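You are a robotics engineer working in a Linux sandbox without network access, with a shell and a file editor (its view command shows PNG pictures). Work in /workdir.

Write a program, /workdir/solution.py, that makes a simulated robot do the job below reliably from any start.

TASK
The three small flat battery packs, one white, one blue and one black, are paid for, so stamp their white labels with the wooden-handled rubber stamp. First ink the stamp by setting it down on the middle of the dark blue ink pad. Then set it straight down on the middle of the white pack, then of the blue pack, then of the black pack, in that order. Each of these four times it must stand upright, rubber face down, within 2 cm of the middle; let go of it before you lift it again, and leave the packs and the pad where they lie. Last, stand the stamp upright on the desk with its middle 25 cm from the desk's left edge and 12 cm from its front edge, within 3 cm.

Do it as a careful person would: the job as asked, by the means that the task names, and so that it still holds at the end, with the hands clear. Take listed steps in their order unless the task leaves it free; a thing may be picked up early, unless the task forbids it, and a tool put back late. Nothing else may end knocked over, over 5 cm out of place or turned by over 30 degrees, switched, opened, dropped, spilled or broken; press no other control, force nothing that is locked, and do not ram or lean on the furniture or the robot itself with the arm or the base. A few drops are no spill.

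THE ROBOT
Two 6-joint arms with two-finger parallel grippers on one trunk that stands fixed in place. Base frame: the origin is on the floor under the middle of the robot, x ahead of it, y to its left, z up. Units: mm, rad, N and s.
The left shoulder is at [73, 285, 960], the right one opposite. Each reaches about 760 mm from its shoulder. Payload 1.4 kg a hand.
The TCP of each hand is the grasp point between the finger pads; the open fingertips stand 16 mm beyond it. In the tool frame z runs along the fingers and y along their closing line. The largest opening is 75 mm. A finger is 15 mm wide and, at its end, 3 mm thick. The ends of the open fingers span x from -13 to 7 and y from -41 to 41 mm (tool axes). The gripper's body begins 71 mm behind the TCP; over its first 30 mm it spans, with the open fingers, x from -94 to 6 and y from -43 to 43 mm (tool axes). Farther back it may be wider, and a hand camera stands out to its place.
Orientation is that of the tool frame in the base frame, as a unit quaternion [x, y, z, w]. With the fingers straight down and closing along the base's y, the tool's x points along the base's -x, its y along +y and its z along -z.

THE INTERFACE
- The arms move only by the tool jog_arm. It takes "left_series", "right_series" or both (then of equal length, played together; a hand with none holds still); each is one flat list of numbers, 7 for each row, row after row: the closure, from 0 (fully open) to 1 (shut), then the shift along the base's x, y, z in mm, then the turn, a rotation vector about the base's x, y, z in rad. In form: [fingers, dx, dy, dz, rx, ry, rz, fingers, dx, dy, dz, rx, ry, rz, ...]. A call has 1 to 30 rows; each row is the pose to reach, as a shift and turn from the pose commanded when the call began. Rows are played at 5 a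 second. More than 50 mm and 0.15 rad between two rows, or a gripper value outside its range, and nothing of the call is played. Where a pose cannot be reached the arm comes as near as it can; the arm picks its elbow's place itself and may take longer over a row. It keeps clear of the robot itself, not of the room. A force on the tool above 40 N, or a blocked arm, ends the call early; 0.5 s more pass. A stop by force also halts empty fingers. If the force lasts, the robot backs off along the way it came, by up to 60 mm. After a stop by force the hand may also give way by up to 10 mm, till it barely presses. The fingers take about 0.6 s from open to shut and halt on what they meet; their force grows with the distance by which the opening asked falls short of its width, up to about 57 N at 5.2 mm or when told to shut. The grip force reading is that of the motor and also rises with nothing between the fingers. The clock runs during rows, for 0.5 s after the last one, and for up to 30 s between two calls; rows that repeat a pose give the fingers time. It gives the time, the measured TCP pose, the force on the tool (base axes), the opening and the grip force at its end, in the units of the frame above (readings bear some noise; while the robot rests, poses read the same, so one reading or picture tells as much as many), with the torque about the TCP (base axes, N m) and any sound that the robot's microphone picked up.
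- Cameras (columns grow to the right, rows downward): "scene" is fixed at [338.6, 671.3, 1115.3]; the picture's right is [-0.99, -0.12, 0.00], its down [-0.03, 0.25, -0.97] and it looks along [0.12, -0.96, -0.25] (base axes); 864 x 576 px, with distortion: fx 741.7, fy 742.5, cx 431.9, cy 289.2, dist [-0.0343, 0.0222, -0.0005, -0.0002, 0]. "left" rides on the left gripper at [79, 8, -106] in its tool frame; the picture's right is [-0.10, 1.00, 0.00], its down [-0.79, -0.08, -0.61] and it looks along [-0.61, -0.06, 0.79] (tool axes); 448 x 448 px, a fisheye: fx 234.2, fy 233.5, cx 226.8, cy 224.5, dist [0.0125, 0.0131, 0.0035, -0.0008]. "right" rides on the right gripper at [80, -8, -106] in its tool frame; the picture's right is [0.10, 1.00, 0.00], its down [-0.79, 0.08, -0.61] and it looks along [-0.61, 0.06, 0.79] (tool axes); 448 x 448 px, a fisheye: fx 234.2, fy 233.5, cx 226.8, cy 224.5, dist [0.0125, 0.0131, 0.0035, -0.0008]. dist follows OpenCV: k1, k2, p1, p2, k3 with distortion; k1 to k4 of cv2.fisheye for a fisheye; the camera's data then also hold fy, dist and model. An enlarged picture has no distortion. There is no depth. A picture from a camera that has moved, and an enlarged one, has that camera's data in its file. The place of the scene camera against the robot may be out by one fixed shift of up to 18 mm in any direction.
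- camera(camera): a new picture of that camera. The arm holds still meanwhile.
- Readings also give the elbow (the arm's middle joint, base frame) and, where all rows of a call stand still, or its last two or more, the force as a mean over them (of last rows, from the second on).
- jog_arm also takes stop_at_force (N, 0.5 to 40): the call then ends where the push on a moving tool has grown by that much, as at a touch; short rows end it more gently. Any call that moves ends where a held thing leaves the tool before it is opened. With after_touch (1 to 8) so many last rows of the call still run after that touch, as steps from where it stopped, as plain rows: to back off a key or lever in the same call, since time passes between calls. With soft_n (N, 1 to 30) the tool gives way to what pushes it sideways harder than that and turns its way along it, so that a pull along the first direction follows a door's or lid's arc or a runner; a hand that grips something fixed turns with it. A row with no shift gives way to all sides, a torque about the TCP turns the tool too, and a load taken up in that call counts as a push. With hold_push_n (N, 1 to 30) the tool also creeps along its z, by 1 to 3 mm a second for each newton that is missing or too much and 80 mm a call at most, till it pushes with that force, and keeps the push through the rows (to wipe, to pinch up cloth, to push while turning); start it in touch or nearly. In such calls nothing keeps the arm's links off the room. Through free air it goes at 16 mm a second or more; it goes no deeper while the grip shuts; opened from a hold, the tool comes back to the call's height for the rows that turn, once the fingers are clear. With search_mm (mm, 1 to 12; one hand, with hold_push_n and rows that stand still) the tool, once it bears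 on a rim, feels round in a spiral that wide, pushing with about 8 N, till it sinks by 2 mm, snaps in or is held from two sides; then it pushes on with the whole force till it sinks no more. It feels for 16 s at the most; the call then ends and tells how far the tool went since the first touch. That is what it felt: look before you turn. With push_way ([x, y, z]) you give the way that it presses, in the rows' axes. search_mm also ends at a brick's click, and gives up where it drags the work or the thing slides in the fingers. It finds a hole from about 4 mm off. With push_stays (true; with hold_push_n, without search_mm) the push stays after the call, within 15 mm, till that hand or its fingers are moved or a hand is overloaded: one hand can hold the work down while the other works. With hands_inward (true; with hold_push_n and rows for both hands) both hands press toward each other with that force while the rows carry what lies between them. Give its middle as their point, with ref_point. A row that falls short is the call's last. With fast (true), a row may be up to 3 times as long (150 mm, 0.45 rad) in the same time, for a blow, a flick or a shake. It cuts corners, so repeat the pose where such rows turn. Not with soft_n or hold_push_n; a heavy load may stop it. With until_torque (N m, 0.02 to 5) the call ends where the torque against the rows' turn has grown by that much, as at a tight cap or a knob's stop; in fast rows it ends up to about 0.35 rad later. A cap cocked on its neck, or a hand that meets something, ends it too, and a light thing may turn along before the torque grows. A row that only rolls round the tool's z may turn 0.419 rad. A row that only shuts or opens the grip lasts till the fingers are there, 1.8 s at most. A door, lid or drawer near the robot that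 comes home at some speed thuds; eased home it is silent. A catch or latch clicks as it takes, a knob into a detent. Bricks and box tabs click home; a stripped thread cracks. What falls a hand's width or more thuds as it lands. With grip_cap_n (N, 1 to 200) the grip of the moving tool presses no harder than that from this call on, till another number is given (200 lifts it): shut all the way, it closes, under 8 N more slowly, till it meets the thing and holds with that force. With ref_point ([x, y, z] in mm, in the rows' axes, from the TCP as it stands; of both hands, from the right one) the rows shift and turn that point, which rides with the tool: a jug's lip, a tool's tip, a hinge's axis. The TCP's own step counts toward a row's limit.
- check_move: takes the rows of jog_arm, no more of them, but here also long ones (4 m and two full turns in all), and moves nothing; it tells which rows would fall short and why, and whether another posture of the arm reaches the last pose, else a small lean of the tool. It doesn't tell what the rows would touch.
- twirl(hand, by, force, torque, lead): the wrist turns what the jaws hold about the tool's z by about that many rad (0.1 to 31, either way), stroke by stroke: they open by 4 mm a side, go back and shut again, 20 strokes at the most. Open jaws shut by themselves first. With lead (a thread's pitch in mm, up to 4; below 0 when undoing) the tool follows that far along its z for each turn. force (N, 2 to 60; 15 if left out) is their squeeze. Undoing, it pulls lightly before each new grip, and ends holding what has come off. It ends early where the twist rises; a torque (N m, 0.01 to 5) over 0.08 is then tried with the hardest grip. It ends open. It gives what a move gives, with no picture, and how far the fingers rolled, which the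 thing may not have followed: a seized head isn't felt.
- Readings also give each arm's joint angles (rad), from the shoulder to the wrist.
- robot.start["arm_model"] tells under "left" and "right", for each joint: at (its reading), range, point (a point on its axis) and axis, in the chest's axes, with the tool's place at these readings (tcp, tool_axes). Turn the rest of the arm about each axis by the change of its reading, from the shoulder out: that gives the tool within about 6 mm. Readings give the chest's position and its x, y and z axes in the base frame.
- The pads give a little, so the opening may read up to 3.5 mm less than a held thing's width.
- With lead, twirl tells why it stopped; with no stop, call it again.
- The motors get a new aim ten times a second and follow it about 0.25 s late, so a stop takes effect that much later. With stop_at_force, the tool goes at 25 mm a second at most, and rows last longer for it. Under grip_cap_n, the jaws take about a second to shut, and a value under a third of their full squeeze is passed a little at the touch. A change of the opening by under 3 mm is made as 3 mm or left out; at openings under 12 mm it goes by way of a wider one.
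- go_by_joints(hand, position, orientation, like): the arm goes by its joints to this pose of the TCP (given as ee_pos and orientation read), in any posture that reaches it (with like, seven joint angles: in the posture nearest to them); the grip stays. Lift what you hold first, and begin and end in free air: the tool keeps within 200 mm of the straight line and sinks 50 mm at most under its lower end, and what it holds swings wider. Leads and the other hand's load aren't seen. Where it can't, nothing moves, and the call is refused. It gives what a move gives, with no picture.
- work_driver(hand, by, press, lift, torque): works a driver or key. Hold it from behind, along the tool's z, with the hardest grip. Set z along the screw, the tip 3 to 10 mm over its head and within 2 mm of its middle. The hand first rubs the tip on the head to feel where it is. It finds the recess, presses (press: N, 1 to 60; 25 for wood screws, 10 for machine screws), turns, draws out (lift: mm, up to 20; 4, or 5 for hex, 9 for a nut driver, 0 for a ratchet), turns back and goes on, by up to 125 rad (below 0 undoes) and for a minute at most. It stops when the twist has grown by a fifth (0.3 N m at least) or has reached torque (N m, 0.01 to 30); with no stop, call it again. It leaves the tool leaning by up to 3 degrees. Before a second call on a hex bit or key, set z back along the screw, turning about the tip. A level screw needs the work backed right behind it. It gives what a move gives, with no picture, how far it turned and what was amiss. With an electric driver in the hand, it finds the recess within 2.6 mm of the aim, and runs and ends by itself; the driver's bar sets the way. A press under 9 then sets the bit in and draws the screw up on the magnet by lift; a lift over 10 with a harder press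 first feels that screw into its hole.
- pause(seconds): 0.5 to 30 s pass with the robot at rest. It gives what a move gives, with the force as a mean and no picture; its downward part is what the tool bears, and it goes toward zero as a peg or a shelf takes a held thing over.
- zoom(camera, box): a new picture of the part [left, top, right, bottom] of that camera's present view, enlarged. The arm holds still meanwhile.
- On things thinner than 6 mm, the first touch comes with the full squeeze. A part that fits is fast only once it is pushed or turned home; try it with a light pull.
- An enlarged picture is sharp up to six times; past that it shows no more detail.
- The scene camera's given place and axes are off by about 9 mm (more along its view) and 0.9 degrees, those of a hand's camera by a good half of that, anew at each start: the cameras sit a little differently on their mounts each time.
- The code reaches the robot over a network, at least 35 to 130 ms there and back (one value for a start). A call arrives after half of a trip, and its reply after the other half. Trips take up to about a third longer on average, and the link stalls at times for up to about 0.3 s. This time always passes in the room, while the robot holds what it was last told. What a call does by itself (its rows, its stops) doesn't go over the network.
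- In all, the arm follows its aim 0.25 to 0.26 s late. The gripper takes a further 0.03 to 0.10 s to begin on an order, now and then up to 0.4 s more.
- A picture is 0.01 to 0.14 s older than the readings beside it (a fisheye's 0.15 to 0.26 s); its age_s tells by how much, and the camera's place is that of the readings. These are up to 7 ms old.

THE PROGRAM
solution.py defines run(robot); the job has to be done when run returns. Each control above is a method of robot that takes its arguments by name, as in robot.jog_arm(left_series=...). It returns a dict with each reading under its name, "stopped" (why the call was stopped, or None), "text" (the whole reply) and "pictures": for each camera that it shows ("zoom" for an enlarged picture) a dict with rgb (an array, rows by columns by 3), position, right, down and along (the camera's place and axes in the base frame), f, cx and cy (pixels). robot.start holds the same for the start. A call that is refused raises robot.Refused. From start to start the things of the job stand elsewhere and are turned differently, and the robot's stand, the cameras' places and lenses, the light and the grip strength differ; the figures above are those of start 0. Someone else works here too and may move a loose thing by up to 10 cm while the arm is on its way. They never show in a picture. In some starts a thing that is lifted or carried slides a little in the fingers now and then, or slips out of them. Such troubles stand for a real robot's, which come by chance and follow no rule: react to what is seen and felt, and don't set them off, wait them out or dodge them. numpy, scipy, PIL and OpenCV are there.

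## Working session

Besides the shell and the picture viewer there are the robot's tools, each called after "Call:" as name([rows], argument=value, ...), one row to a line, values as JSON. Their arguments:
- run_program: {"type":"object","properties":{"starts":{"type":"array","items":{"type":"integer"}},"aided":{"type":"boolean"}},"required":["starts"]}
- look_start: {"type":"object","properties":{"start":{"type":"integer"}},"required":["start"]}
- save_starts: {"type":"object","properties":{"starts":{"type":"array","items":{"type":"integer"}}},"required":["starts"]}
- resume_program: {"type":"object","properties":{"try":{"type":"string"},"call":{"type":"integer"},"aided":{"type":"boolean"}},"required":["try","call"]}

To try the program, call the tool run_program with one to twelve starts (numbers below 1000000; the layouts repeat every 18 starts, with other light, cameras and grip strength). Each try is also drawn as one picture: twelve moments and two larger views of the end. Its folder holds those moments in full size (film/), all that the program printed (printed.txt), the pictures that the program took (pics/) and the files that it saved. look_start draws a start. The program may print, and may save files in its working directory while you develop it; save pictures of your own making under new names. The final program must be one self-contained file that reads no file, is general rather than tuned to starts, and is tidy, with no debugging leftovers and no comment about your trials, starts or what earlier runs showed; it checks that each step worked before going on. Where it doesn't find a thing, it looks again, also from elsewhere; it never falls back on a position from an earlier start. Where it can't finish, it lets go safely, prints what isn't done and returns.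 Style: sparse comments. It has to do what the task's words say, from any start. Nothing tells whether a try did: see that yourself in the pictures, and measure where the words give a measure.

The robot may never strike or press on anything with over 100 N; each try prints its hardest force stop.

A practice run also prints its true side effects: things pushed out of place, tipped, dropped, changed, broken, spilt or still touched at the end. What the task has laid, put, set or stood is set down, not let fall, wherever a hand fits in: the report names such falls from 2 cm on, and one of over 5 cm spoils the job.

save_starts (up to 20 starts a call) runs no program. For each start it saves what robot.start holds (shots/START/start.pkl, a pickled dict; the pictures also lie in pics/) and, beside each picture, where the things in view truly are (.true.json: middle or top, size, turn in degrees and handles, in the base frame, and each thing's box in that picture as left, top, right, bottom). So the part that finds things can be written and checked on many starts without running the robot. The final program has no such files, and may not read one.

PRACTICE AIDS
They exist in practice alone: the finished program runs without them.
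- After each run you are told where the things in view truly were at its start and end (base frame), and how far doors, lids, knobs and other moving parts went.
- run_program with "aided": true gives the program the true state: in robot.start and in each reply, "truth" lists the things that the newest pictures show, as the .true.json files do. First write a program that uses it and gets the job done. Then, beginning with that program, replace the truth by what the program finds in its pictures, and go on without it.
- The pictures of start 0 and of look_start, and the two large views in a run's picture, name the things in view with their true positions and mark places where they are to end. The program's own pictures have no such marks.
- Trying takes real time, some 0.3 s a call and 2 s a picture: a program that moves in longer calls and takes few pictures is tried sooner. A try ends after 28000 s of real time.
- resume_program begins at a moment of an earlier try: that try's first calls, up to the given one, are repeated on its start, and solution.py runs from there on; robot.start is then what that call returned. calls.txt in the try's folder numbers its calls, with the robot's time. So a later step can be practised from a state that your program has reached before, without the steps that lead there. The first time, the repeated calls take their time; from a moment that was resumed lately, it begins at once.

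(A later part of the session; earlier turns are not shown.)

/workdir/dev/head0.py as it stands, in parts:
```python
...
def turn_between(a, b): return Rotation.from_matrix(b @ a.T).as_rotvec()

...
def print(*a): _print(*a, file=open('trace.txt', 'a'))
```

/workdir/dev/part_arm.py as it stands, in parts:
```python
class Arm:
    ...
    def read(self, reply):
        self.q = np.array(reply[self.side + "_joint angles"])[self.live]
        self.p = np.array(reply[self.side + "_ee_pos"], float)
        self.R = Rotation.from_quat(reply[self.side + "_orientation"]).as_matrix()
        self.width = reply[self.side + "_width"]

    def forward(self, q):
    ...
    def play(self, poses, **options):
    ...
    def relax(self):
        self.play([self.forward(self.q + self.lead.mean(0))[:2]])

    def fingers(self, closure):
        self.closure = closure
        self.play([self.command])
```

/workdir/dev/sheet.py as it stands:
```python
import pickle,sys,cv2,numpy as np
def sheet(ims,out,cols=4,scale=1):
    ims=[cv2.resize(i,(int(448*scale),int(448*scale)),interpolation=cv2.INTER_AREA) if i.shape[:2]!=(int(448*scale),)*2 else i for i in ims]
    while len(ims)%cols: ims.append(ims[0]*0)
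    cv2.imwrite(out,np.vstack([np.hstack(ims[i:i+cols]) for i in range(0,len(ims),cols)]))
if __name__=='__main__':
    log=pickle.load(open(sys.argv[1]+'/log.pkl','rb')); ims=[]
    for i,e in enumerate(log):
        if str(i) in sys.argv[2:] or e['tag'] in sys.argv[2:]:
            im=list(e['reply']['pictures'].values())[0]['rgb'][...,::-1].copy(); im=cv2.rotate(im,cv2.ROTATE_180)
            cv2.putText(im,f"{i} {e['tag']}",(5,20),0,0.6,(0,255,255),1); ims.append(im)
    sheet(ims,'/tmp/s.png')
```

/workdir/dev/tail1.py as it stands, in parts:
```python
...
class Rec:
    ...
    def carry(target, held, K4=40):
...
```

```bash
cd /workdir && ls -la . dev runs | head -120 && cat dev/head0.py && cat dev/part_arm.py
```

```text
.:
total 40
drwxr-xr-x  7 agent agent  4096 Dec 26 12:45 .
drwxr-xr-x 22 root  root   4096 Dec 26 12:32 ..
drwxr-xr-x  2 agent agent  4096 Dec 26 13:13 dev
drwxr-xr-x  2 agent agent  4096 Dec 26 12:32 pics
drwxr-xr-x 20 agent agent  4096 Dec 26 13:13 runs
drwxr-xr-x 20 agent agent  4096 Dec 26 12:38 shots
-rw-r--r--  1 agent agent 10720 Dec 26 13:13 solution.py
drwxr-xr-x  3 agent agent  4096 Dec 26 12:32 start0

dev:
total 76
drwxr-xr-x 2 agent agent 4096 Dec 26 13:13 .
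drwxr-xr-x 7 agent agent 4096 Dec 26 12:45 ..
-rw-r--r-- 1 agent agent 6955 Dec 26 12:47 aided.py
-rw-r--r-- 1 agent agent 1000 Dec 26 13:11 data.py
-rw-r--r-- 1 agent agent  442 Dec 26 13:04 head0.py
-rw-r--r-- 1 agent agent 1271 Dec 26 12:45 kin.py
-rw-r--r-- 1 agent agent 5146 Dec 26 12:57 part_arm.py
-rw-r--r-- 1 agent agent  760 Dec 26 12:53 sheet.py
-rw-r--r-- 1 agent agent  883 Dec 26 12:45 t1.py
-rw-r--r-- 1 agent agent 1184 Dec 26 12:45 t2.py
-rw-r--r-- 1 agent agent 1111 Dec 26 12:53 t3.py
-rw-r--r-- 1 agent agent  747 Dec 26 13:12 t4.py
-rw-r--r-- 1 agent agent  882 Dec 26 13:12 t5.py
-rw-r--r-- 1 agent agent 5162 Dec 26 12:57 tail0.py
-rw-r--r-- 1 agent agent 5132 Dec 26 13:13 tail1.py

runs:
total 80
drwxr-xr-x 20 agent agent 4096 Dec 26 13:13 .
drwxr-xr-x  7 agent agent 4096 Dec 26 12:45 ..
drwxr-xr-x  4 agent agent 4096 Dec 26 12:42 002_start0
drwxr-xr-x  4 agent agent 4096 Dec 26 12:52 003_start15
drwxr-xr-x  4 agent agent 4096 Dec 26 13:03 004_start1
drwxr-xr-x  4 agent agent 4096 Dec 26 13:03 004_start15
drwxr-xr-x  4 agent agent 4096 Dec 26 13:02 004_start16
drwxr-xr-x  4 agent agent 4096 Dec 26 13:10 005_start0
drwxr-xr-x  4 agent agent 4096 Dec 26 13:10 005_start10
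drwxr-xr-x  4 agent agent 4096 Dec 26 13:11 005_start11
drwxr-xr-x  4 agent agent 4096 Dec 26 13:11 005_start12
drwxr-xr-x  4 agent agent 4096 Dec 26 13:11 005_start2
drwxr-xr-x  4 agent agent 4096 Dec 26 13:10 005_start3
drwxr-xr-x  4 agent agent 4096 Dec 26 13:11 005_start4
drwxr-xr-x  4 agent agent 4096 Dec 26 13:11 005_start5
drwxr-xr-x  4 agent agent 4096 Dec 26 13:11 005_start6
drwxr-xr-x  4 agent agent 4096 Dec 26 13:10 005_start7
drwxr-xr-x  4 agent agent 4096 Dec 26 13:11 005_start8
drwxr-xr-x  4 agent agent 4096 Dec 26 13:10 005_start9
drwxr-xr-x  4 agent agent 4096 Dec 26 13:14 006_start13
import numpy as np, pickle, cv2
from numpy.linalg import norm
from scipy.spatial.transform import Rotation
UP = np.array([0, 0, 1.])
class Trouble(Exception): pass
def unit(v): return v / np.maximum(norm(v, axis=-1, keepdims=True), 1e-9)
def turn(v): return cv2.Rodrigues(np.asarray(v, float))[0]
def turn_between(a, b): return Rotation.from_matrix(b @ a.T).as_rotvec()

_print = print
def print(*a): _print(*a, file=open('trace.txt', 'a'))

class Arm:
    """One arm: kinematics, and straight moves that allow for the friction in its joints."""

    def __init__(self, robot, side):
        self.robot, self.side, self.closure = robot, side, 0.0
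        model = robot.start["arm_model"][side]
        self.live = [i for i, axis in enumerate(model["axis"]) if any(axis)]
        self.zero, self.limits, points, axes = (
            np.array(model[key])[self.live] for key in ("at", "range", "point", "axis"))
        chest = np.array(robot.start["chest position"])
        self.points, self.axes = points + chest, unit(axes)
        self.tcp = np.array(model["tcp"]) + chest
        self.tool = Rotation.from_matrix(np.array(model["tool_axes"]).T).as_matrix()
        self.base = self.points[0, :2]
        # How far the command leads each joint that turns forward or backward.
        self.lead = np.array([[3, 11, 7, 7, 2, 2], [-3, -16, -10, -12, -2, -2]]) * 1e-3
        self.read(robot.start)
        self.command = self.p, self.R

    def read(self, reply):
        self.q = np.array(reply[self.side + "_joint angles"])[self.live]
        self.p = np.array(reply[self.side + "_ee_pos"], float)
        self.R = Rotation.from_quat(reply[self.side + "_orientation"]).as_matrix()
        self.width = reply[self.side + "_width"]

    def forward(self, q):
        R, shift, points, axes = np.eye(3), np.zeros(3), [], []
        for point, axis, angle in zip(self.points, self.axes, q - self.zero):
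            points.append(R @ point + shift)
            axes.append(R @ axis)
            step = turn(axis * angle)
            shift, R = shift + R @ (point - step @ point), R @ step
        p = R @ self.tcp + shift
        return p, R @ self.tool, np.hstack([np.cross(axes, p - points), 200 * np.array(axes)]).T

    def solve(self, p, R, q):
        for _ in range(40):
            at, axes, J = self.forward(q)
            miss = np.r_[p - at, 200 * turn_between(axes, R)]
            if norm(miss) < 0.02:
                break
            step = np.linalg.solve(J.T @ J + 25 * np.eye(6), J.T @ miss)
            q = np.clip(q + step / max(1, 3 * np.abs(step).max()), *self.limits.T)
        return q, norm(miss)

    def facing(self, p, lean, roll=0.0):
        """Tool axes at p, with the fingers leaning away from the arm's foot."""
        dx, dy = p[:2] - self.base
        return Rotation.from_euler("ZYZ", [np.arctan2(dy, dx), np.pi - lean, roll]).as_matrix()

    def play(self, poses, **options):
        p0, R0 = self.command
        rows = [[self.closure, *(p - p0), *turn_between(R0, R)] for p, R in poses]
        for first in range(0, len(rows), 30):
            p0, R0 = self.command
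            part = poses[first:first + 30]
            rows = np.array([[self.closure, *(p - p0), *turn_between(R0, R)] for p, R in part])
            reply = self.robot.jog_arm(**{self.side + "_series": rows.ravel().tolist()}, **options)
            self.read(reply)
            self.command = part[-1]
            if reply["stopped"] or norm(self.p - self.command[0]) > 45:
                self.command = self.p, self.R
                return False
        return True

    def move(self, *legs, step=35.0):
        """Straight legs through the given (position, axes) pairs."""
        q, (p0, R0, _) = self.q, self.forward(self.q)
        lead = self.solve(*self.command, q)[0] - q
        lead = np.clip(lead, *self.lead[::-1])
        poses, anchor, run = [], q, np.zeros(6)
        for p1, R1 in legs:
            spin = turn_between(R0, R1)
            count = int(1.3 * max(norm(p1 - p0) / step, norm(spin) / 0.09)) + 1
            for u in np.arange(1, count + 1) / count:
                u = u - 0.3 * np.sin(2 * np.pi * u) / (2 * np.pi)
                q, miss = self.solve(p0 + u * (p1 - p0), turn(u * spin) @ R0, q)
                if miss > 2:
                    raise Trouble(f"the {self.side} hand cannot reach {np.round(p1)}")
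                moved = np.where(np.abs(q - anchor) > 0.002, q - anchor, 0)
                run = np.where(moved * run < 0, 0, run) + moved
                anchor = np.where(moved != 0, q, anchor)
                lead = np.select([moved > 0, moved < 0], self.lead, lead)
                poses.append(self.forward(q + lead)[:2])
            p0, R0 = p1, R1
        if not self.play(poses + poses[-1:]):
            raise Trouble(f"the {self.side} hand was stopped on its way")
        seen = np.clip(q + lead - self.q, -0.035, 0.035)
        for row, sliding in enumerate((run > 0.015, run < -0.015)):
            self.lead[row] += 0.4 * sliding * (seen - self.lead[row])
        self.lead[0] = np.maximum(self.lead[0], self.lead[1])

    def settle(self, p, R, within=2.0, step=15.0):
        for _ in range(4):
            self.move((p, R), step=step)
            if norm(self.p - p) < within:
                break

    def push(self, shift):
        p, R = self.command
        return self.play([(p + shift / 2, R), (p + shift, R), (p + shift, R)])

    def relax(self):
        self.play([self.forward(self.q + self.lead.mean(0))[:2]])

    def fingers(self, closure):
        self.closure = closure
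        self.play([self.command])
```

```bash
cd /workdir && cat dev/tail0.py && echo ------------- && cat dev/tail1.py && echo ------------ && cat dev/data.py && echo ------- && cat dev/kin.py; nproc; free -g; python3 -c "import cv2, scipy, numpy; print(cv2.__version__, scipy.__version__, numpy.__version__)"
```

```text
def proj(c, P):
    X = (np.atleast_2d(P)-c['position'])@np.column_stack([c['right'], c['down'], c['along']])
    r = np.hypot(X[:, 0], X[:, 1]); k = c['dist']; th = np.arctan2(r, X[:, 2])
    s = th*(1+k[0]*th**2+k[1]*th**4+k[2]*th**6+k[3]*th**8)/r
    return np.c_[c['cx']+c['f']*X[:, 0]*s, c['cy']+c['fy']*X[:, 1]*s]

class Rec:
    def __init__(s, robot):
        s.robot = robot; s.start = robot.start; s.Refused = robot.Refused; s.log = []; s.T = {}; s.tag = 'start'; s.state = {}; s.hand = None
        s.note('start', {}, robot.start)
    def note(s, name, kw, r):
        for t in r.get('truth', []): s.T[t['name']] = t
        if 'left_ee_pos' in r: s.state = {k: v for k, v in r.items() if k not in ('pictures', 'truth', 'text', 'arm_model')}
        s.log.append(dict(tag=(s.tag+('_zoom' if name == 'zoom' else '')) if r.get('pictures') else name, kw=kw, reply=r, state=s.state, T=dict(s.T), hand=kw.get('camera')))
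        return r
    def __getattr__(s, name):
        return lambda **kw: s.note(name, kw, getattr(s.robot, name)(**kw))

def run(robot):
    rb = Rec(robot); A = {h: Arm(rb, h) for h in ('left', 'right')}; L, Rr = A['left'], A['right']
    st = lambda: rb.T['rubber stamp']
    def look(a, tag, zoom=None, half=85):
        rb.tag = tag; r = rb.camera(camera=a.side)
        if zoom is not None:
            u = proj(r['pictures'][a.side], zoom)[0]
            rb.zoom(camera=a.side, box=[int(v) for v in np.clip([u[0]-half, u[1]-half, u[0]+half, u[1]+half], 0, 447)])
    def go(a, p, lean, roll=0., step=35.):
        p = np.array(p, float); a.move((p, a.facing(p, lean, roll)), step=step); print('  go', np.round(p), 'err', np.round(a.p-p, 1))
    def park(a):
        if a.p[2] < 900:
            p = np.r_[a.p[:2]+(a.base-a.p[:2])*0.15, 920]; go(a, p, 0.7)
        go(a, [300, a.base[1]*1.1, 990], 0.2)
    def carry(target, held):
        a0 = np.array(st()['centre'][:2]); b = target()[:2]
        far = {h: max(norm(a0-A[h].base), norm(b-A[h].base)) for h in A}
        a = A[min(far, key=lambda h: far[h]-(1000 if A[h] is held and far[h] < 620 else 0))]
        lean = np.radians(np.interp(far[a.side], [610, 690], [45, 60]))
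        if held is not a: park(held)
        print('CARRY', a.side, round(np.degrees(lean)), a0, b)
        knob = np.array(st()['handles'][0]); R = a.facing(knob, lean)
        if held is not a: go(a, knob-R[:, 2]*70+UP*50, lean)
        go(a, knob-R[:, 2]*45+UP*10, lean)
        look(a, 'pregrasp')
        knob = np.array(st()['handles'][0])
        a.settle(knob, R, 2.5); print('  at', np.round(a.p-knob, 1))
        look(a, 'grasp', knob-UP*25)
        a.fingers(1.)
        z0 = st()['foot_top_z'][0]; dz = a.p[2]-z0
        go(a, a.p+UP*(795-z0), lean, step=12)
        print('  lifted tcp-handle', np.round(a.p-st()['handles'][0], 1), a.width)
        t = target()
        go(a, [*t[:2], 797+dz], lean, step=22)
        look(a, 'hover', t+UP*25)
        print('  hover', st()['centre'], st()['foot_top_z'], st()['tilt'], 'tcp-handle', np.round(a.p-st()['handles'][0], 1), a.width, a.lead*1000)
        if a.width < 20: print('DROPPED', st()); a.fingers(0.); look(a, 'dropped'); raise Trouble()
        t = target(); aim = a.p+np.r_[t[:2]-st()['centre'][:2], t[2]-st()['foot_top_z'][0]]; R = a.facing(aim, lean)
        a.settle(aim+UP*7, R, 2., 8.); print('  low', np.round(a.p-aim, 1), np.array(st()['centre'][:2])-t[:2], st()['foot_top_z'][0]-t[2])
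        look(a, 'low')
        a.move((aim, R), step=4.); print('  touch', np.round(a.p-aim, 1), np.array(st()['centre'][:2])-t[:2], st()['foot_top_z'][0]-t[2])
        inward = np.r_[unit(a.base-a.p[:2]), 0]
        for k in range(3):
            z = a.p[2]; a.push(3*(0.5*inward-UP))
            print('  push', np.round(a.p-aim, 1), np.array(st()['centre'][:2])-t[:2], st()['foot_top_z'][0]-t[2], st()['tilt'], rb.state[a.side+'_wrist_force'])
            if z-a.p[2] < 1: break
        a.relax(); a.fingers(0.)
        print('  open', np.round(a.p-aim, 1))
        go(a, a.p-a.R[:, 2]*45+UP*10, lean, step=15)
        look(a, 'after', t+UP*25, 75)
        print('  AFTER', np.array(st()['centre'][:2])-target()[:2], st()['tilt'], st()['foot_top_z'], 'target moved', target()-t)
        return a
    try:
        d = rb.T['repair desk']['centre']; front, left = d[0]-390, d[1]+800
        side = Rotation.from_euler('ZYZ', [np.pi/2, np.pi, 0]).as_matrix()
        go(L, [380, 300, 960], 0.)
        L.move((np.array([470, 330, 950.]), side)); look(L, 'corner_high')
        L.move((np.array([front+25, left+15, 815.]), side)); look(L, 'corner_low')
        L.move((L.p+UP*100, side))
        go(L, [400, 130, 1000], 0.35); look(L, 'survey')
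        park(L)
        go(Rr, [430, -165, 1000], 0.35); look(Rr, 'survey')
        a = Rr
        for n in ('open ink pad', 'white cell pack', 'blue cell pack', 'black cell pack'):
            a = carry(lambda: np.r_[rb.T[n]['centre'][:2], rb.T[n]['foot_top_z'][1]], a)
            if n[0] == 'w': rb.tag = 'scene'; rb.camera(camera='scene')
        a = carry(lambda: np.array([front+120, left-250, 760.]), a)
        park(a)
    finally:
        pickle.dump(rb.log, open('log.pkl', 'wb'))
-------------

def proj(c, P):
    X = (np.atleast_2d(P)-c['position'])@np.column_stack([c['right'], c['down'], c['along']])
    r = np.hypot(X[:, 0], X[:, 1]); k = c['dist']; th = np.arctan2(r, X[:, 2])
    s = th*(1+k[0]*th**2+k[1]*th**4+k[2]*th**6+k[3]*th**8)/r
    return np.c_[c['cx']+c['f']*X[:, 0]*s, c['cy']+c['fy']*X[:, 1]*s]

class Rec:
    def __init__(s, robot):
        s.robot = robot; s.start = robot.start; s.Refused = robot.Refused; s.log = []; s.T = {}; s.tag = 'start'; s.state = {}; s.hand = None
        s.note('start', {}, robot.start)
    def note(s, name, kw, r):
        for t in r.get('truth', []): s.T[t['name']] = t
        if 'left_ee_pos' in r: s.state = {k: v for k, v in r.items() if k not in ('pictures', 'truth', 'text', 'arm_model')}
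        s.log.append(dict(tag=(s.tag+('_zoom' if name == 'zoom' else '')) if r.get('pictures') else name, kw=kw, reply=r, state=s.state, T=dict(s.T), hand=kw.get('camera')))
        return r
    def __getattr__(s, name):
        return lambda **kw: s.note(name, kw, getattr(s.robot, name)(**kw))

def run(robot):
    rb = Rec(robot); A = {h: Arm(rb, h) for h in ('left', 'right')}; L, Rr = A['left'], A['right']
    st = lambda: rb.T['rubber stamp']
    def look(a, tag, zoom=None, half=85):
        rb.tag = tag; r = rb.camera(camera=a.side)
        if zoom is not None:
            u = proj(r['pictures'][a.side], zoom)[0]
            rb.zoom(camera=a.side, box=[int(v) for v in np.clip([u[0]-half, u[1]-half, u[0]+half, u[1]+half], 0, 447)])
    def go(a, p, lean, roll=0., step=35.):
        p = np.array(p, float); a.move((p, a.facing(p, lean, roll)), step=step); print('  go', np.round(p), 'err', np.round(a.p-p, 1))
    def park(a):
        if a.p[2] < 900:
            p = np.r_[a.p[:2]+(a.base-a.p[:2])*0.15, 920]; go(a, p, 0.7)
        go(a, [300, a.base[1]*1.1, 990], 0.2)
    def carry(target, held, K4=40):
        a0 = np.array(st()['centre'][:2]); b = target()[:2]
        far = {h: max(norm(a0-A[h].base), norm(b-A[h].base)) for h in A}
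        a = A[min(far, key=lambda h: far[h]-(1000 if A[h] is held and far[h] < 620 else 0))]
        lean = np.radians(np.interp(far[a.side], [610, 690], [45, 60]))
        if held is not a: park(held)
        print('CARRY', a.side, round(np.degrees(lean)), a0, b)
        knob = np.array(st()['handles'][0]); R = a.facing(knob, lean)
        if held is not a: go(a, knob-R[:, 2]*70+UP*50, lean)
        go(a, knob-R[:, 2]*45+UP*10, lean)
        look(a, 'pregrasp')
        knob = np.array(st()['handles'][0])
        a.settle(knob, R, 2.5); print('  at', np.round(a.p-knob, 1))
        look(a, 'grasp', knob-UP*25)
        a.fingers(1.)
        z0 = st()['foot_top_z'][0]; dz = a.p[2]-z0
        go(a, a.p+UP*(795-z0), lean, step=12)
        print('  lifted tcp-handle', np.round(a.p-st()['handles'][0], 1), a.width)
        t = target()
        go(a, [*t[:2], 797+dz], lean, step=22)
        look(a, 'hover', t+UP*25)
        print('  hover', st()['centre'], st()['foot_top_z'], st()['tilt'], 'tcp-handle', np.round(a.p-st()['handles'][0], 1), a.width, a.lead*1000)
        if a.width < 20: print('DROPPED', st()); a.fingers(0.); look(a, 'dropped'); raise Trouble()
        t = target(); aim = a.p+np.r_[t[:2]-st()['centre'][:2], t[2]-st()['foot_top_z'][0]]; R = a.facing(aim, lean)
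        a.settle(aim+UP*7, R, 2., 8.); print('  low', np.round(a.p-aim, 1), np.array(st()['centre'][:2])-t[:2], st()['foot_top_z'][0]-t[2])
        look(a, 'low')
        a.move((aim, R), step=4.); print('  touch', np.round(a.p-aim, 1), np.array(st()['centre'][:2])-t[:2], st()['foot_top_z'][0]-t[2])
        K = np.array([80, 80, 80, K4, 10, 10.]); q0 = a.q.copy(); J = a.forward(q0)[2]; qc = a.solve(*a.command, q0)[0]
        for F in (2, 4, 6, 9):
            P = a.forward(qc-J[2]/1000*F/K)[:2]; a.play([P]*3)
            print('  press', F, np.round(a.p-aim, 1), np.round((a.q-q0)*1000), np.array(st()['centre'][:2])-t[:2], st()['foot_top_z'][0]-t[2], st()['tilt'], rb.state[a.side+'_wrist_force'], rb.state[a.side+'_moment'])
        a.relax(); a.fingers(0.)
        print('  open', np.round(a.p-aim, 1))
        go(a, a.p-a.R[:, 2]*45+UP*10, lean, step=15)
        look(a, 'after', t+UP*25, 75)
        print('  AFTER', np.array(st()['centre'][:2])-target()[:2], st()['tilt'], st()['foot_top_z'], 'target moved', target()-t)
        return a
    try:
        d = rb.T['repair desk']['centre']; front, left = d[0]-390, d[1]+800
        park(L)
        go(Rr, [430, -165, 1000], 0.35); look(Rr, 'survey')
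        a = Rr
        for n in ('open ink pad', 'white cell pack', 'blue cell pack', 'black cell pack'):
            a = carry(lambda: np.r_[rb.T[n]['centre'][:2], rb.T[n]['foot_top_z'][1]], a, {'open': 40, 'whit': 20, 'blue': 40, 'blac': 10}[n[:4]])
            if n[0] == 'w': rb.tag = 'scene'; rb.camera(camera='scene')
        a = carry(lambda: np.array([front+120, left-250, 760.]), a)
        park(a); go(Rr, [430, -165, 900], 0.5)
        for n in ('white cell pack', 'blue cell pack', 'black cell pack'): look(Rr, 'end', np.array(rb.T[n]['centre']), 35)
    finally:
        pickle.dump(rb.log, open('log.pkl', 'wb'))
------------
import pickle,glob,numpy as np,cv2
from sheet import sheet
def load(pat='00[45]*'):
    out=[]
    for d in sorted(glob.glob('/workdir/runs/'+pat)):
        try: log=pickle.load(open(d+'/log.pkl','rb'))
        except FileNotFoundError: continue
        n=0
        for i,e in enumerate(log):
            if e['tag']=='pregrasp': n+=1
            for c,p in e['reply'].get('pictures',{}).items():
                out.append(dict(run=d.split('/')[-1],i=i,tag=e['tag'],cam=c,hand=e['hand'] or c,pic=p,T=e['T'],state=e['state'],leg=n-1))
    return out
def show(es,out='/tmp/s.png',cols=4,scale=1,ims=None):
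    o=[]
    for k,e in enumerate(es):
        im=(e['pic']['rgb'] if ims is None else ims[k])[...,::-1].copy()
        if e['hand']!='scene': im=cv2.rotate(im,cv2.ROTATE_180)
        im=cv2.resize(im,(448,448)) if im.shape[0]!=im.shape[1] else im
        cv2.putText(im,f"{e['run'][2:]} {e['i']} {e['tag']}",(5,20),0,0.7*im.shape[0]/448,(0,255,255),2); o.append(im)
    sheet(o,out,cols,scale)
-------
import numpy as np, pickle, json
from scipy.spatial.transform import Rotation as Rot
from scipy.optimize import least_squares
def start(s): return pickle.load(open(f'/workdir/shots/{s}/start.pkl','rb'))
def things(s):
    seen={}
    for c in ['scene','left','right']:
        for t in json.load(open(f'/workdir/shots/{s}/pics/000_{c}.true.json'))['things']: seen.setdefault(t['name'],t)
    return seen
def fk(m,q,chest=np.array([0,0,960.])):
    R=np.eye(3); t=np.zeros(3)
    for a,p,x,v in zip(m['at'],m['point'],m['axis'],q):
        x=np.array(x);p=np.array(p)
        if not x.any(): continue
        r=Rot.from_rotvec(x/np.linalg.norm(x)*(v-a)).as_matrix()
        t=t+R@(p-r@p); R=R@r
    return R@np.array(m['tcp'])+t+chest, R@np.array(m['tool_axes']).T
def toolR(az, tilt):
    z = np.array([np.sin(tilt), 0, -np.cos(tilt)]); y = np.array([0, 1., 0])
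    return Rot.from_euler('z', az).as_matrix() @ np.column_stack([np.cross(y, z), y, z])
def ik(m,p,R):
    idx=[0,1,3,4,5,6]; lo=np.array(m['range'])[idx,0]; hi=np.array(m['range'])[idx,1]
    def f(x):
        q=np.zeros(7); q[idx]=x; P,Q=fk(m,q)
        return np.r_[P-p,300*Rot.from_matrix(Q@R.T).as_rotvec()]
    r=least_squares(f,np.array(m['at'])[idx],bounds=(lo,hi)); return r.x,np.linalg.norm(r.fun)
2
               total        used        free      shared  buff/cache   available
Mem:               3           0           3           0           0           3
Swap:              0           0           0
4.12.0 1.16.1 2.3.5
```

```bash
cd /workdir && python3 - <<'E'
s=open('dev/tail1.py').read()
s=s.replace("""        for F in (2, 4, 6, 9):
            P = a.forward(qc-J[2]/1000*F/K)[:2]; a.play([P]*3)
""","""        F0 = 0
        for F in (2, 4, 6, 8):
            P = [a.forward(qc-J[2]/1000*f/K)[:2] for f in (F-1, F, F)]; a.play(P)
""").replace("        a.relax(); a.fingers(0.)","""        a.play([a.forward(qc-J[2]/1000*f/K)[:2] for f in (6, 4, 2, 0)])
        print('  back', np.round(a.p-aim, 1), np.round((a.q-q0)*1000), np.array(st()['centre'][:2])-t[:2], st()['foot_top_z'][0]-t[2], st()['tilt'], rb.state[a.side+'_wrist_force'])
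        a.relax(); a.fingers(0.)""").replace("{'open': 40, 'whit': 20, 'blue': 40, 'blac': 10}[n[:4]]","{'open': 40, 'whit': 80, 'blue': 40, 'blac': 80}[n[:4]]")
open('dev/tail1.py','w').write(s)
E
cat dev/head0.py dev/part_arm.py dev/tail1.py > solution.py
```

```text
(no output)
```

Call:
run_program(starts=[13,14,17], aided=true)

```text
start 13: the program crashed; ended at 24 s after 23 calls; force stops 0; side effects: stamp is still touched; picture: runs/007_start13/film.png
truly, at the start (base frame, mm): rubber stamp middle [586.0, -106.0, 799.0], turned -90.0 degrees; open ink pad middle [622.0, -30.0, 765.0], turned 1.0 degrees; white cell pack middle [552.0, -281.0, 765.0], turned -11.0 degrees; blue cell pack middle [505.0, -183.0, 765.0], turned -29.0 degrees; black cell pack middle [517.0, -100.0, 765.0], turned -92.0 degrees; repair desk middle [790.0, -450.0, 380.0], turned -90.0 degrees; repair card middle [710.0, -20.0, 760.0], turned -86.0 degrees
truly, at the end (base frame, mm): rubber stamp middle [624.0, -28.0, 810.0], turned -84.0 degrees; open ink pad middle [622.0, -30.0, 765.0], turned 1.0 degrees; white cell pack middle [552.0, -281.0, 765.0], turned -11.0 degrees; blue cell pack middle [505.0, -183.0, 765.0], turned -29.0 degrees; black cell pack middle [517.0, -100.0, 765.0], turned -92.0 degrees; repair desk middle [790.0, -450.0, 380.0], turned -90.0 degrees; repair card middle [710.0, -20.0, 760.0], turned -86.0 degrees; brass screw middle [726.0, -201.0, 775.0], turned -106.0 degrees; brass screw middle [704.0, -212.0, 775.0], turned -156.0 degrees; screw dish middle [715.0, -215.0, 772.0], turned -90.0 degrees; brass screw middle [728.0, -218.0, 775.0], turned -36.0 degrees; brass screw middle [703.0, -230.0, 775.0], turned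 94.0 degrees; parts scale tare button middle [754.0, 165.0, 779.0], slid to -0.0 (shut 0.0, open 2.0); parts scale middle [840.0, 220.0, 769.0], turned -90.0 degrees; blue pry tool middle [841.0, -330.0, 764.0], turned -83.0 degrees; cell charger middle [1025.0, -180.0, 789.0], turned -90.0 degrees
truly, parts that move: parts scale tare button slides from 0 (shut) to 2 (open) mm: -0 at the start, -0 to -0 on the way, -0 at the end
Traceback (most recent call last):
  File "solution.py", line 200, in run
    a = carry(lambda: np.r_[rb.T[n]['centre'][:2], rb.T[n]['foot_top_z'][1]], a, {'open': 40, 'whit': 80, 'blue': 40, 'blac': 80}[n[:4]])
  File "solution.py", line 184, in carry
    P = [a.forward(qc-J[2]/1000*f/K)[:2] for f in (F-1, F, F)]; a.play(P)
                                                                ~~~~~~^^^
  File "solution.py", line 70, in play
    reply = self.robot.jog_arm(**{self.side + "_series": rows.ravel().tolist()}, **options)
  File "solution.py", line 138, in <lambda>
    return lambda **kw: s.note(name, kw, getattr(s.robot, name)(**kw))
                                         ~~~~~~~~~~~~~~~~~~~~~~^^^^^^
Refused: row 1 steps farther than a row can; nothing moved

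start 14: the program crashed; ended at 53 s after 51 calls; force stops 0; side effects: none; picture: runs/007_start14/film.png
truly, at the start (base frame, mm): rubber stamp middle [440.0, 96.0, 799.0], turned -90.0 degrees; open ink pad middle [542.0, -34.0, 765.0], turned 152.0 degrees; white cell pack middle [575.0, -144.0, 765.0], turned 104.0 degrees; blue cell pack middle [620.0, -223.0, 765.0], turned -51.0 degrees; black cell pack middle [427.0, -48.0, 765.0], turned -47.0 degrees; repair desk middle [790.0, -400.0, 380.0], turned -90.0 degrees; brass screw middle [703.0, -180.0, 775.0], turned 94.0 degrees; brass screw middle [704.0, -162.0, 775.0], turned -156.0 degrees; screw dish middle [715.0, -165.0, 772.0], turned -90.0 degrees; brass screw middle [728.0, -168.0, 775.0], turned -36.0 degrees; brass screw middle [726.0, -151.0, 775.0], turned -106.0 degrees
truly, at the end (base frame, mm): rubber stamp middle [585.0, -144.0, 809.0], turned -119.0 degrees; open ink pad middle [543.0, -34.0, 765.0], turned 152.0 degrees; white cell pack middle [577.0, -143.0, 765.0], turned 104.0 degrees; blue cell pack middle [620.0, -223.0, 765.0], turned -51.0 degrees; black cell pack middle [427.0, -48.0, 765.0], turned -47.0 degrees; repair desk middle [790.0, -400.0, 380.0], turned -90.0 degrees; brass screw middle [703.0, -180.0, 775.0], turned 94.0 degrees; brass screw middle [704.0, -162.0, 775.0], turned -156.0 degrees; screw dish middle [715.0, -165.0, 772.0], turned -90.0 degrees; brass screw middle [726.0, -151.0, 775.0], turned -106.0 degrees; brass screw middle [728.0, -168.0, 775.0], turned -36.0 degrees; repair card middle [710.0, 30.0, 760.0], turned -86.0 degrees; blue pry tool middle [841.0, -280.0, 764.0], turned -83.0 degrees; silver-faced rumble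 motor middle [811.0, -382.0, 772.0], turned -94.0 degrees; pouch battery middle [797.0, -405.0, 773.0], turned -62.0 degrees; work mat middle [803.0, -403.0, 761.0], turned -90.0 degrees
truly, parts that move: parts scale tare button slides from 0 (shut) to 2 (open) mm: -0 at the start, -0 to -0 on the way, -0 at the end
Traceback (most recent call last):
  File "solution.py", line 200, in run
    a = carry(lambda: np.r_[rb.T[n]['centre'][:2], rb.T[n]['foot_top_z'][1]], a, {'open': 40, 'whit': 80, 'blue': 40, 'blac': 80}[n[:4]])
  File "solution.py", line 190, in carry
    go(a, a.p-a.R[:, 2]*45+UP*10, lean, step=15)
    ~~^^^^^^^^^^^^^^^^^^^^^^^^^^^^^^^^^^^^^^^^^^
  File "solution.py", line 149, in go
    p = np.array(p, float); a.move((p, a.facing(p, lean, roll)), step=step); print('  go', np.round(p), 'err', np.round(a.p-p, 1))
                            ~~~~~~^^^^^^^^^^^^^^^^^^^^^^^^^^^^^^^^^^^^^^^^^
  File "solution.py", line 99, in move
    raise Trouble(f"the {self.side} hand was stopped on its way")
<run_path>.Trouble: the right hand was stopped on its way

start 17: the program crashed; ended at 24 s after 23 calls; force stops 0; side effects: stamp is still touched; picture: runs/007_start17/film.png
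truly, at the start (base frame, mm): rubber stamp middle [513.0, -23.0, 799.0], turned -90.0 degrees; open ink pad middle [647.0, -24.0, 765.0], turned 69.0 degrees; white cell pack middle [588.0, -338.0, 765.0], turned -47.0 degrees; blue cell pack middle [504.0, -287.0, 765.0], turned 84.0 degrees; black cell pack middle [531.0, -165.0, 765.0], turned -123.0 degrees; repair desk middle [840.0, -450.0, 380.0], turned -90.0 degrees
truly, at the end (base frame, mm): rubber stamp middle [650.0, -24.0, 810.0], turned -96.0 degrees; open ink pad middle [647.0, -24.0, 765.0], turned 69.0 degrees; white cell pack middle [588.0, -338.0, 765.0], turned -47.0 degrees; blue cell pack middle [504.0, -287.0, 765.0], turned 84.0 degrees; black cell pack middle [531.0, -165.0, 765.0], turned -123.0 degrees; repair desk middle [840.0, -450.0, 380.0], turned -90.0 degrees; repair card middle [760.0, -20.0, 760.0], turned -86.0 degrees; brass screw middle [754.0, -212.0, 775.0], turned -156.0 degrees; brass screw middle [776.0, -201.0, 775.0], turned -106.0 degrees; screw dish middle [765.0, -215.0, 772.0], turned -90.0 degrees; brass screw middle [753.0, -230.0, 775.0], turned 94.0 degrees; brass screw middle [778.0, -218.0, 775.0], turned -36.0 degrees; parts scale tare button middle [804.0, 165.0, 779.0], slid to -0.0 (shut 0.0, open 2.0); parts scale middle [890.0, 220.0, 769.0], turned -90.0 degrees; blue pry tool middle [891.0, -330.0, 764.0], turned -83.0 degrees
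truly, parts that move: parts scale tare button slides from 0 (shut) to 2 (open) mm: -0 at the start, -0 to -0 on the way, -0 at the end
Traceback (most recent call last):
  File "solution.py", line 200, in run
    a = carry(lambda: np.r_[rb.T[n]['centre'][:2], rb.T[n]['foot_top_z'][1]], a, {'open': 40, 'whit': 80, 'blue': 40, 'blac': 80}[n[:4]])
  File "solution.py", line 184, in carry
    P = [a.forward(qc-J[2]/1000*f/K)[:2] for f in (F-1, F, F)]; a.play(P)
                                                                ~~~~~~^^^
  File "solution.py", line 70, in play
    reply = self.robot.jog_arm(**{self.side + "_series": rows.ravel().tolist()}, **options)
  File "solution.py", line 138, in <lambda>
    return lambda **kw: s.note(name, kw, getattr(s.robot, name)(**kw))
                                         ~~~~~~~~~~~~~~~~~~~~~~^^^^^^
Refused: row 1 steps farther than a row can; nothing moved
```

```bash
cd /workdir && for s in 13 14 17; do echo == $s; cat runs/007_start$s/trace.txt; done; tail -8 runs/007_start14/calls.txt | cut -c1-400
```

```text
== 13
  go [300. 330. 990.] err [-1.1  1.3  1.8]
  go [ 430. -165. 1000.] err [ 1.5  0.2 -0.6]
CARRY right 48 [ 586. -106.] [622. -30.]
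  go [ 555. -117.  861.] err [0.1 1.1 1.1]
  at [ 0.6 -0.4  0.9]
  go [ 586. -106.  856.] err [-0.9 -1.4 -2.3]
  lifted tcp-handle [-1.   4.4  1.9] 28.9
  go [622. -30. 858.] err [-1.  -1.5 -2.1]
  hover [623.0, -39.0, 833.0] [794.0, 872.0] 0 tcp-handle [-2.   7.5  1.1] 28.9 [[  3.19596473  11.49791397   8.75823528   5.38397174   2.
    2.        ]
 [ -2.88214422 -16.70299045 -10.72928155 -10.12992026  -1.26607673
   -1.22863713]]
  low [-0.4 -0.3  6.1] [0. 0.] 4.0
  touch [-0.5 -0.2  0.3] [0. 1.] 0.0
  press 2 [-0.2  0.3 -0.7] [ 2.  2.  0. -5.  2.  0.] [0. 1.] 0.0 0 [-1.6, -2.0, 3.5] [-0.07, 0.17, 0.01]
  press 4 [ 0.   0.1 -1.7] [ 0.  4.  0. -7.  2.  2.] [1. 1.] 0.0 0 [-1.4, -1.2, 4.6] [-0.11, 0.23, 0.04]
  press 6 [ 0.7  1.3 -2.6] [  2.   9.  -2. -14.   2.   2.] [2. 2.] 0.0 0 [-1.3, -1.9, 8.6] [-0.13, 0.29, 0.03]
== 14
  go [300. 330. 990.] err [ 1.2 -0.8  3.5]
  go [ 430. -165. 1000.] err [ 3.5  0.2 -1.4]
CARRY right 45 [440.  96.] [542. -34.]
  go [418.  73. 863.] err [ 1.  -0.8  1.1]
  at [-0.2  0.9  2.1]
  go [440.  98. 859.] err [-1.3 -1.7 -2.8]
  lifted tcp-handle [ 2.1 -0.4  4.8] 29.8
  go [542. -34. 861.] err [-2.3 -1.3 -2. ]
  hover [536.0, -33.0, 835.0] [796.0, 874.0] 0 tcp-handle [ 3.7 -2.3  1.6] 29.8 [[  6.08613534   8.78766828   7.           5.41178164   2.
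    2.        ]
 [ -3.71898407 -16.6418909   -9.28971851 -13.35870531  -2.
   -3.24065952]]
  low [-1.  -0.3  6.7] [ 0. -1.] 6.0
  touch [-1.9 -0.7  0.4] [-1. -1.] 0.0
  press 2 [-0.5  0.5  0.2] [  2.   1.   7. -21.   2.   1.] [1. 0.] 0.0 1 [-1.1, -0.4, 3.7] [-0.08, 0.17, 0.02]
  press 4 [-0.2  0.2 -0.3] [  0.   1.  10. -28.   2.   0.] [1. 0.] 0.0 1 [-3.7, -2.2, 5.4] [-0.1, 0.19, -0.03]
  press 6 [ 0.   0.3 -1.1] [  0.   3.  16. -39.   0.   0.] [2. 0.] 0.0 0 [-0.9, 0.0, 6.9] [-0.16, 0.24, -0.04]
  press 8 [ 0.7  0.7 -1.6] [  0.   5.  17. -46.   2.   0.] [2. 1.] 0.0 0 [-1.1, -0.3, 9.3] [-0.14, 0.24, 0.01]
  back [ 6.7  3.2 -1.7] [ -3.  19.   2. -61.  -3.   0.] [8. 3.] 0.0 0 [-0.7, 1.0, 7.7]
  open [-11.8  -7.6 -38.6]
  go [508. -58. 839.] err [ 0.1 -0.2 -3.1]
  AFTER [8. 4.] 0 [771.0, 849.0] target moved [1. 0. 0.]
CARRY right 45 [551. -30.] [ 575. -144.]
  go [523. -45. 874.] err [-3.4 -1.7 -3.7]
  at [-0.6  0.9 -0.3]
  go [552. -28. 857.] err [-2.  -1.3 -2.8]
  lifted tcp-handle [1.9 0.2 2.1] 29.8
  go [ 575. -144.  859.] err [-3.  -3.4 -6.1]
  hover [569.0, -145.0, 830.0] [791.0, 870.0] 1 tcp-handle [ 3.  -2.4  0.8] 29.8 [[  6.08613534   7.5850974    1.77442821   5.77648529   2.
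    2.        ]
 [ -2.11874609 -21.80928777 -19.52383828 -12.84597821  -2.
   -3.24065952]]
  low [-0.8 -0.4  6.2] [ 0. -3.] 6.0
  touch [-0.4  0.2 -0.8] [ 1. -3.] 0.0
  press 2 [ 0.9  0.6 -1.5] [  2.   2.   4. -14.   0.   0.] [ 2. -2.] 0.0 0 [-1.7, -1.4, 3.6] [-0.06, 0.14, -0.04]
  press 4 [ 1.4  0.8 -1.6] [  2.   2.   9. -26.   0.   0.] [ 3. -2.] 0.0 1 [-1.9, -2.1, 5.8] [-0.07, 0.2, 0.02]
  press 6 [ 2.4  1.2 -2.5] [  2.   4.  13. -40.   0.   0.] [ 5. -1.] -1.0 1 [-5.5, -1.7, 7.1] [-0.07, 0.21, 0.02]
  press 8 [ 3.8  1.5 -2.4] [  2.   5.  16. -54.   0.   0.] [ 6. -1.] -1.0 1 [-0.5, -0.1, 8.6] [-0.08, 0.28, -0.03]
  back [ 6.7  3.2 -2.6] [  3.  16.   2. -54.   3.   2.] [9. 0.] 0.0 0 [2.0, 0.4, 6.6]
  open [-12.8  -2.5 -29.5]
== 17
  go [300. 330. 990.] err [-0.6  0.7 -3.4]
  go [ 430. -165. 1000.] err [3.  1.2 1.7]
CARRY right 52 [513. -23.] [647. -24.]
  go [483. -42. 859.] err [-0.2  1.9  2. ]
  at [0.7 0.5 1.2]
  go [514. -23. 857.] err [-0.5 -0.8 -4.8]
  lifted tcp-handle [ 2.5 -2.4  2.6] 29.9
  go [647. -24. 859.] err [-4.   0.6 -6. ]
  hover [640.0, -20.0, 829.0] [790.0, 869.0] 1 tcp-handle [ 3.  -3.4  2.4] 29.9 [[  1.63423781   9.54386429   5.27944033   9.79865833   2.
    2.        ]
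 [ -4.39894461 -19.99589461 -10.18930952  -9.29244368  -2.
   -4.88361168]]
  low [-1.9 -1.4  4.7] [-2. -1.] 3.0
  touch [-0.2  0.2  0.2] [ 0. -1.] 0.0
  press 2 [ 0.2  0.1 -0.8] [ 0.  2. -1.  0.  2.  3.] [ 1. -1.] 0.0 0 [-4.6, -2.1, 2.3] [-0.06, 0.11, 0.0]
  press 4 [ 1.8 -0.2 -1.2] [-2.  7. -5. -5.  0.  2.] [2. 0.] 0.0 0 [-2.6, -1.4, 4.3] [-0.08, 0.12, -0.04]
  press 6 [ 1.8  1.2 -2.2] [ 0.  9. -7. -8.  2.  0.] [3. 0.] 0.0 0 [-6.7, -3.5, 7.2] [-0.14, 0.19, -0.01]
44 44.0 s jog_arm
45 45.2 s jog_arm
46 46.4 s jog_arm
47 47.6 s jog_arm
48 48.9 s jog_arm
49 49.7 s jog_arm
50 50.8 s jog_arm
51 52.6 s jog_arm
```

```bash
cd /workdir && python3 - <<'E'
s=open('dev/part_arm.py').read()
s=s.replace("""        p0, R0 = self.command
        rows = [[self.closure, *(p - p0), *turn_between(R0, R)] for p, R in poses]
""","").replace("""            if reply["stopped"] or norm(self.p - self.command[0]) > 45:""","""            if reply["stopped"]:""")
open('dev/part_arm.py','w').write(s)
s=open('dev/tail1.py').read()
s=s.replace("def carry(target, held, K4=40):","def carry(target, held, top=4, K4=60):").replace("for F in (2, 4, 6, 8):","for F in range(2, top+1, 2):").replace("for f in (6, 4, 2, 0)])","for f in range(top, -1, -1)])")
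s=s.replace("{'open': 40, 'whit': 80, 'blue': 40, 'blac': 80}","{'open': 6, 'whit': 4, 'blue': 8, 'blac': 12}")
open('dev/tail1.py','w').write(s)
E
cat dev/head0.py dev/part_arm.py dev/tail1.py > solution.py
```

```text
(no output)
```

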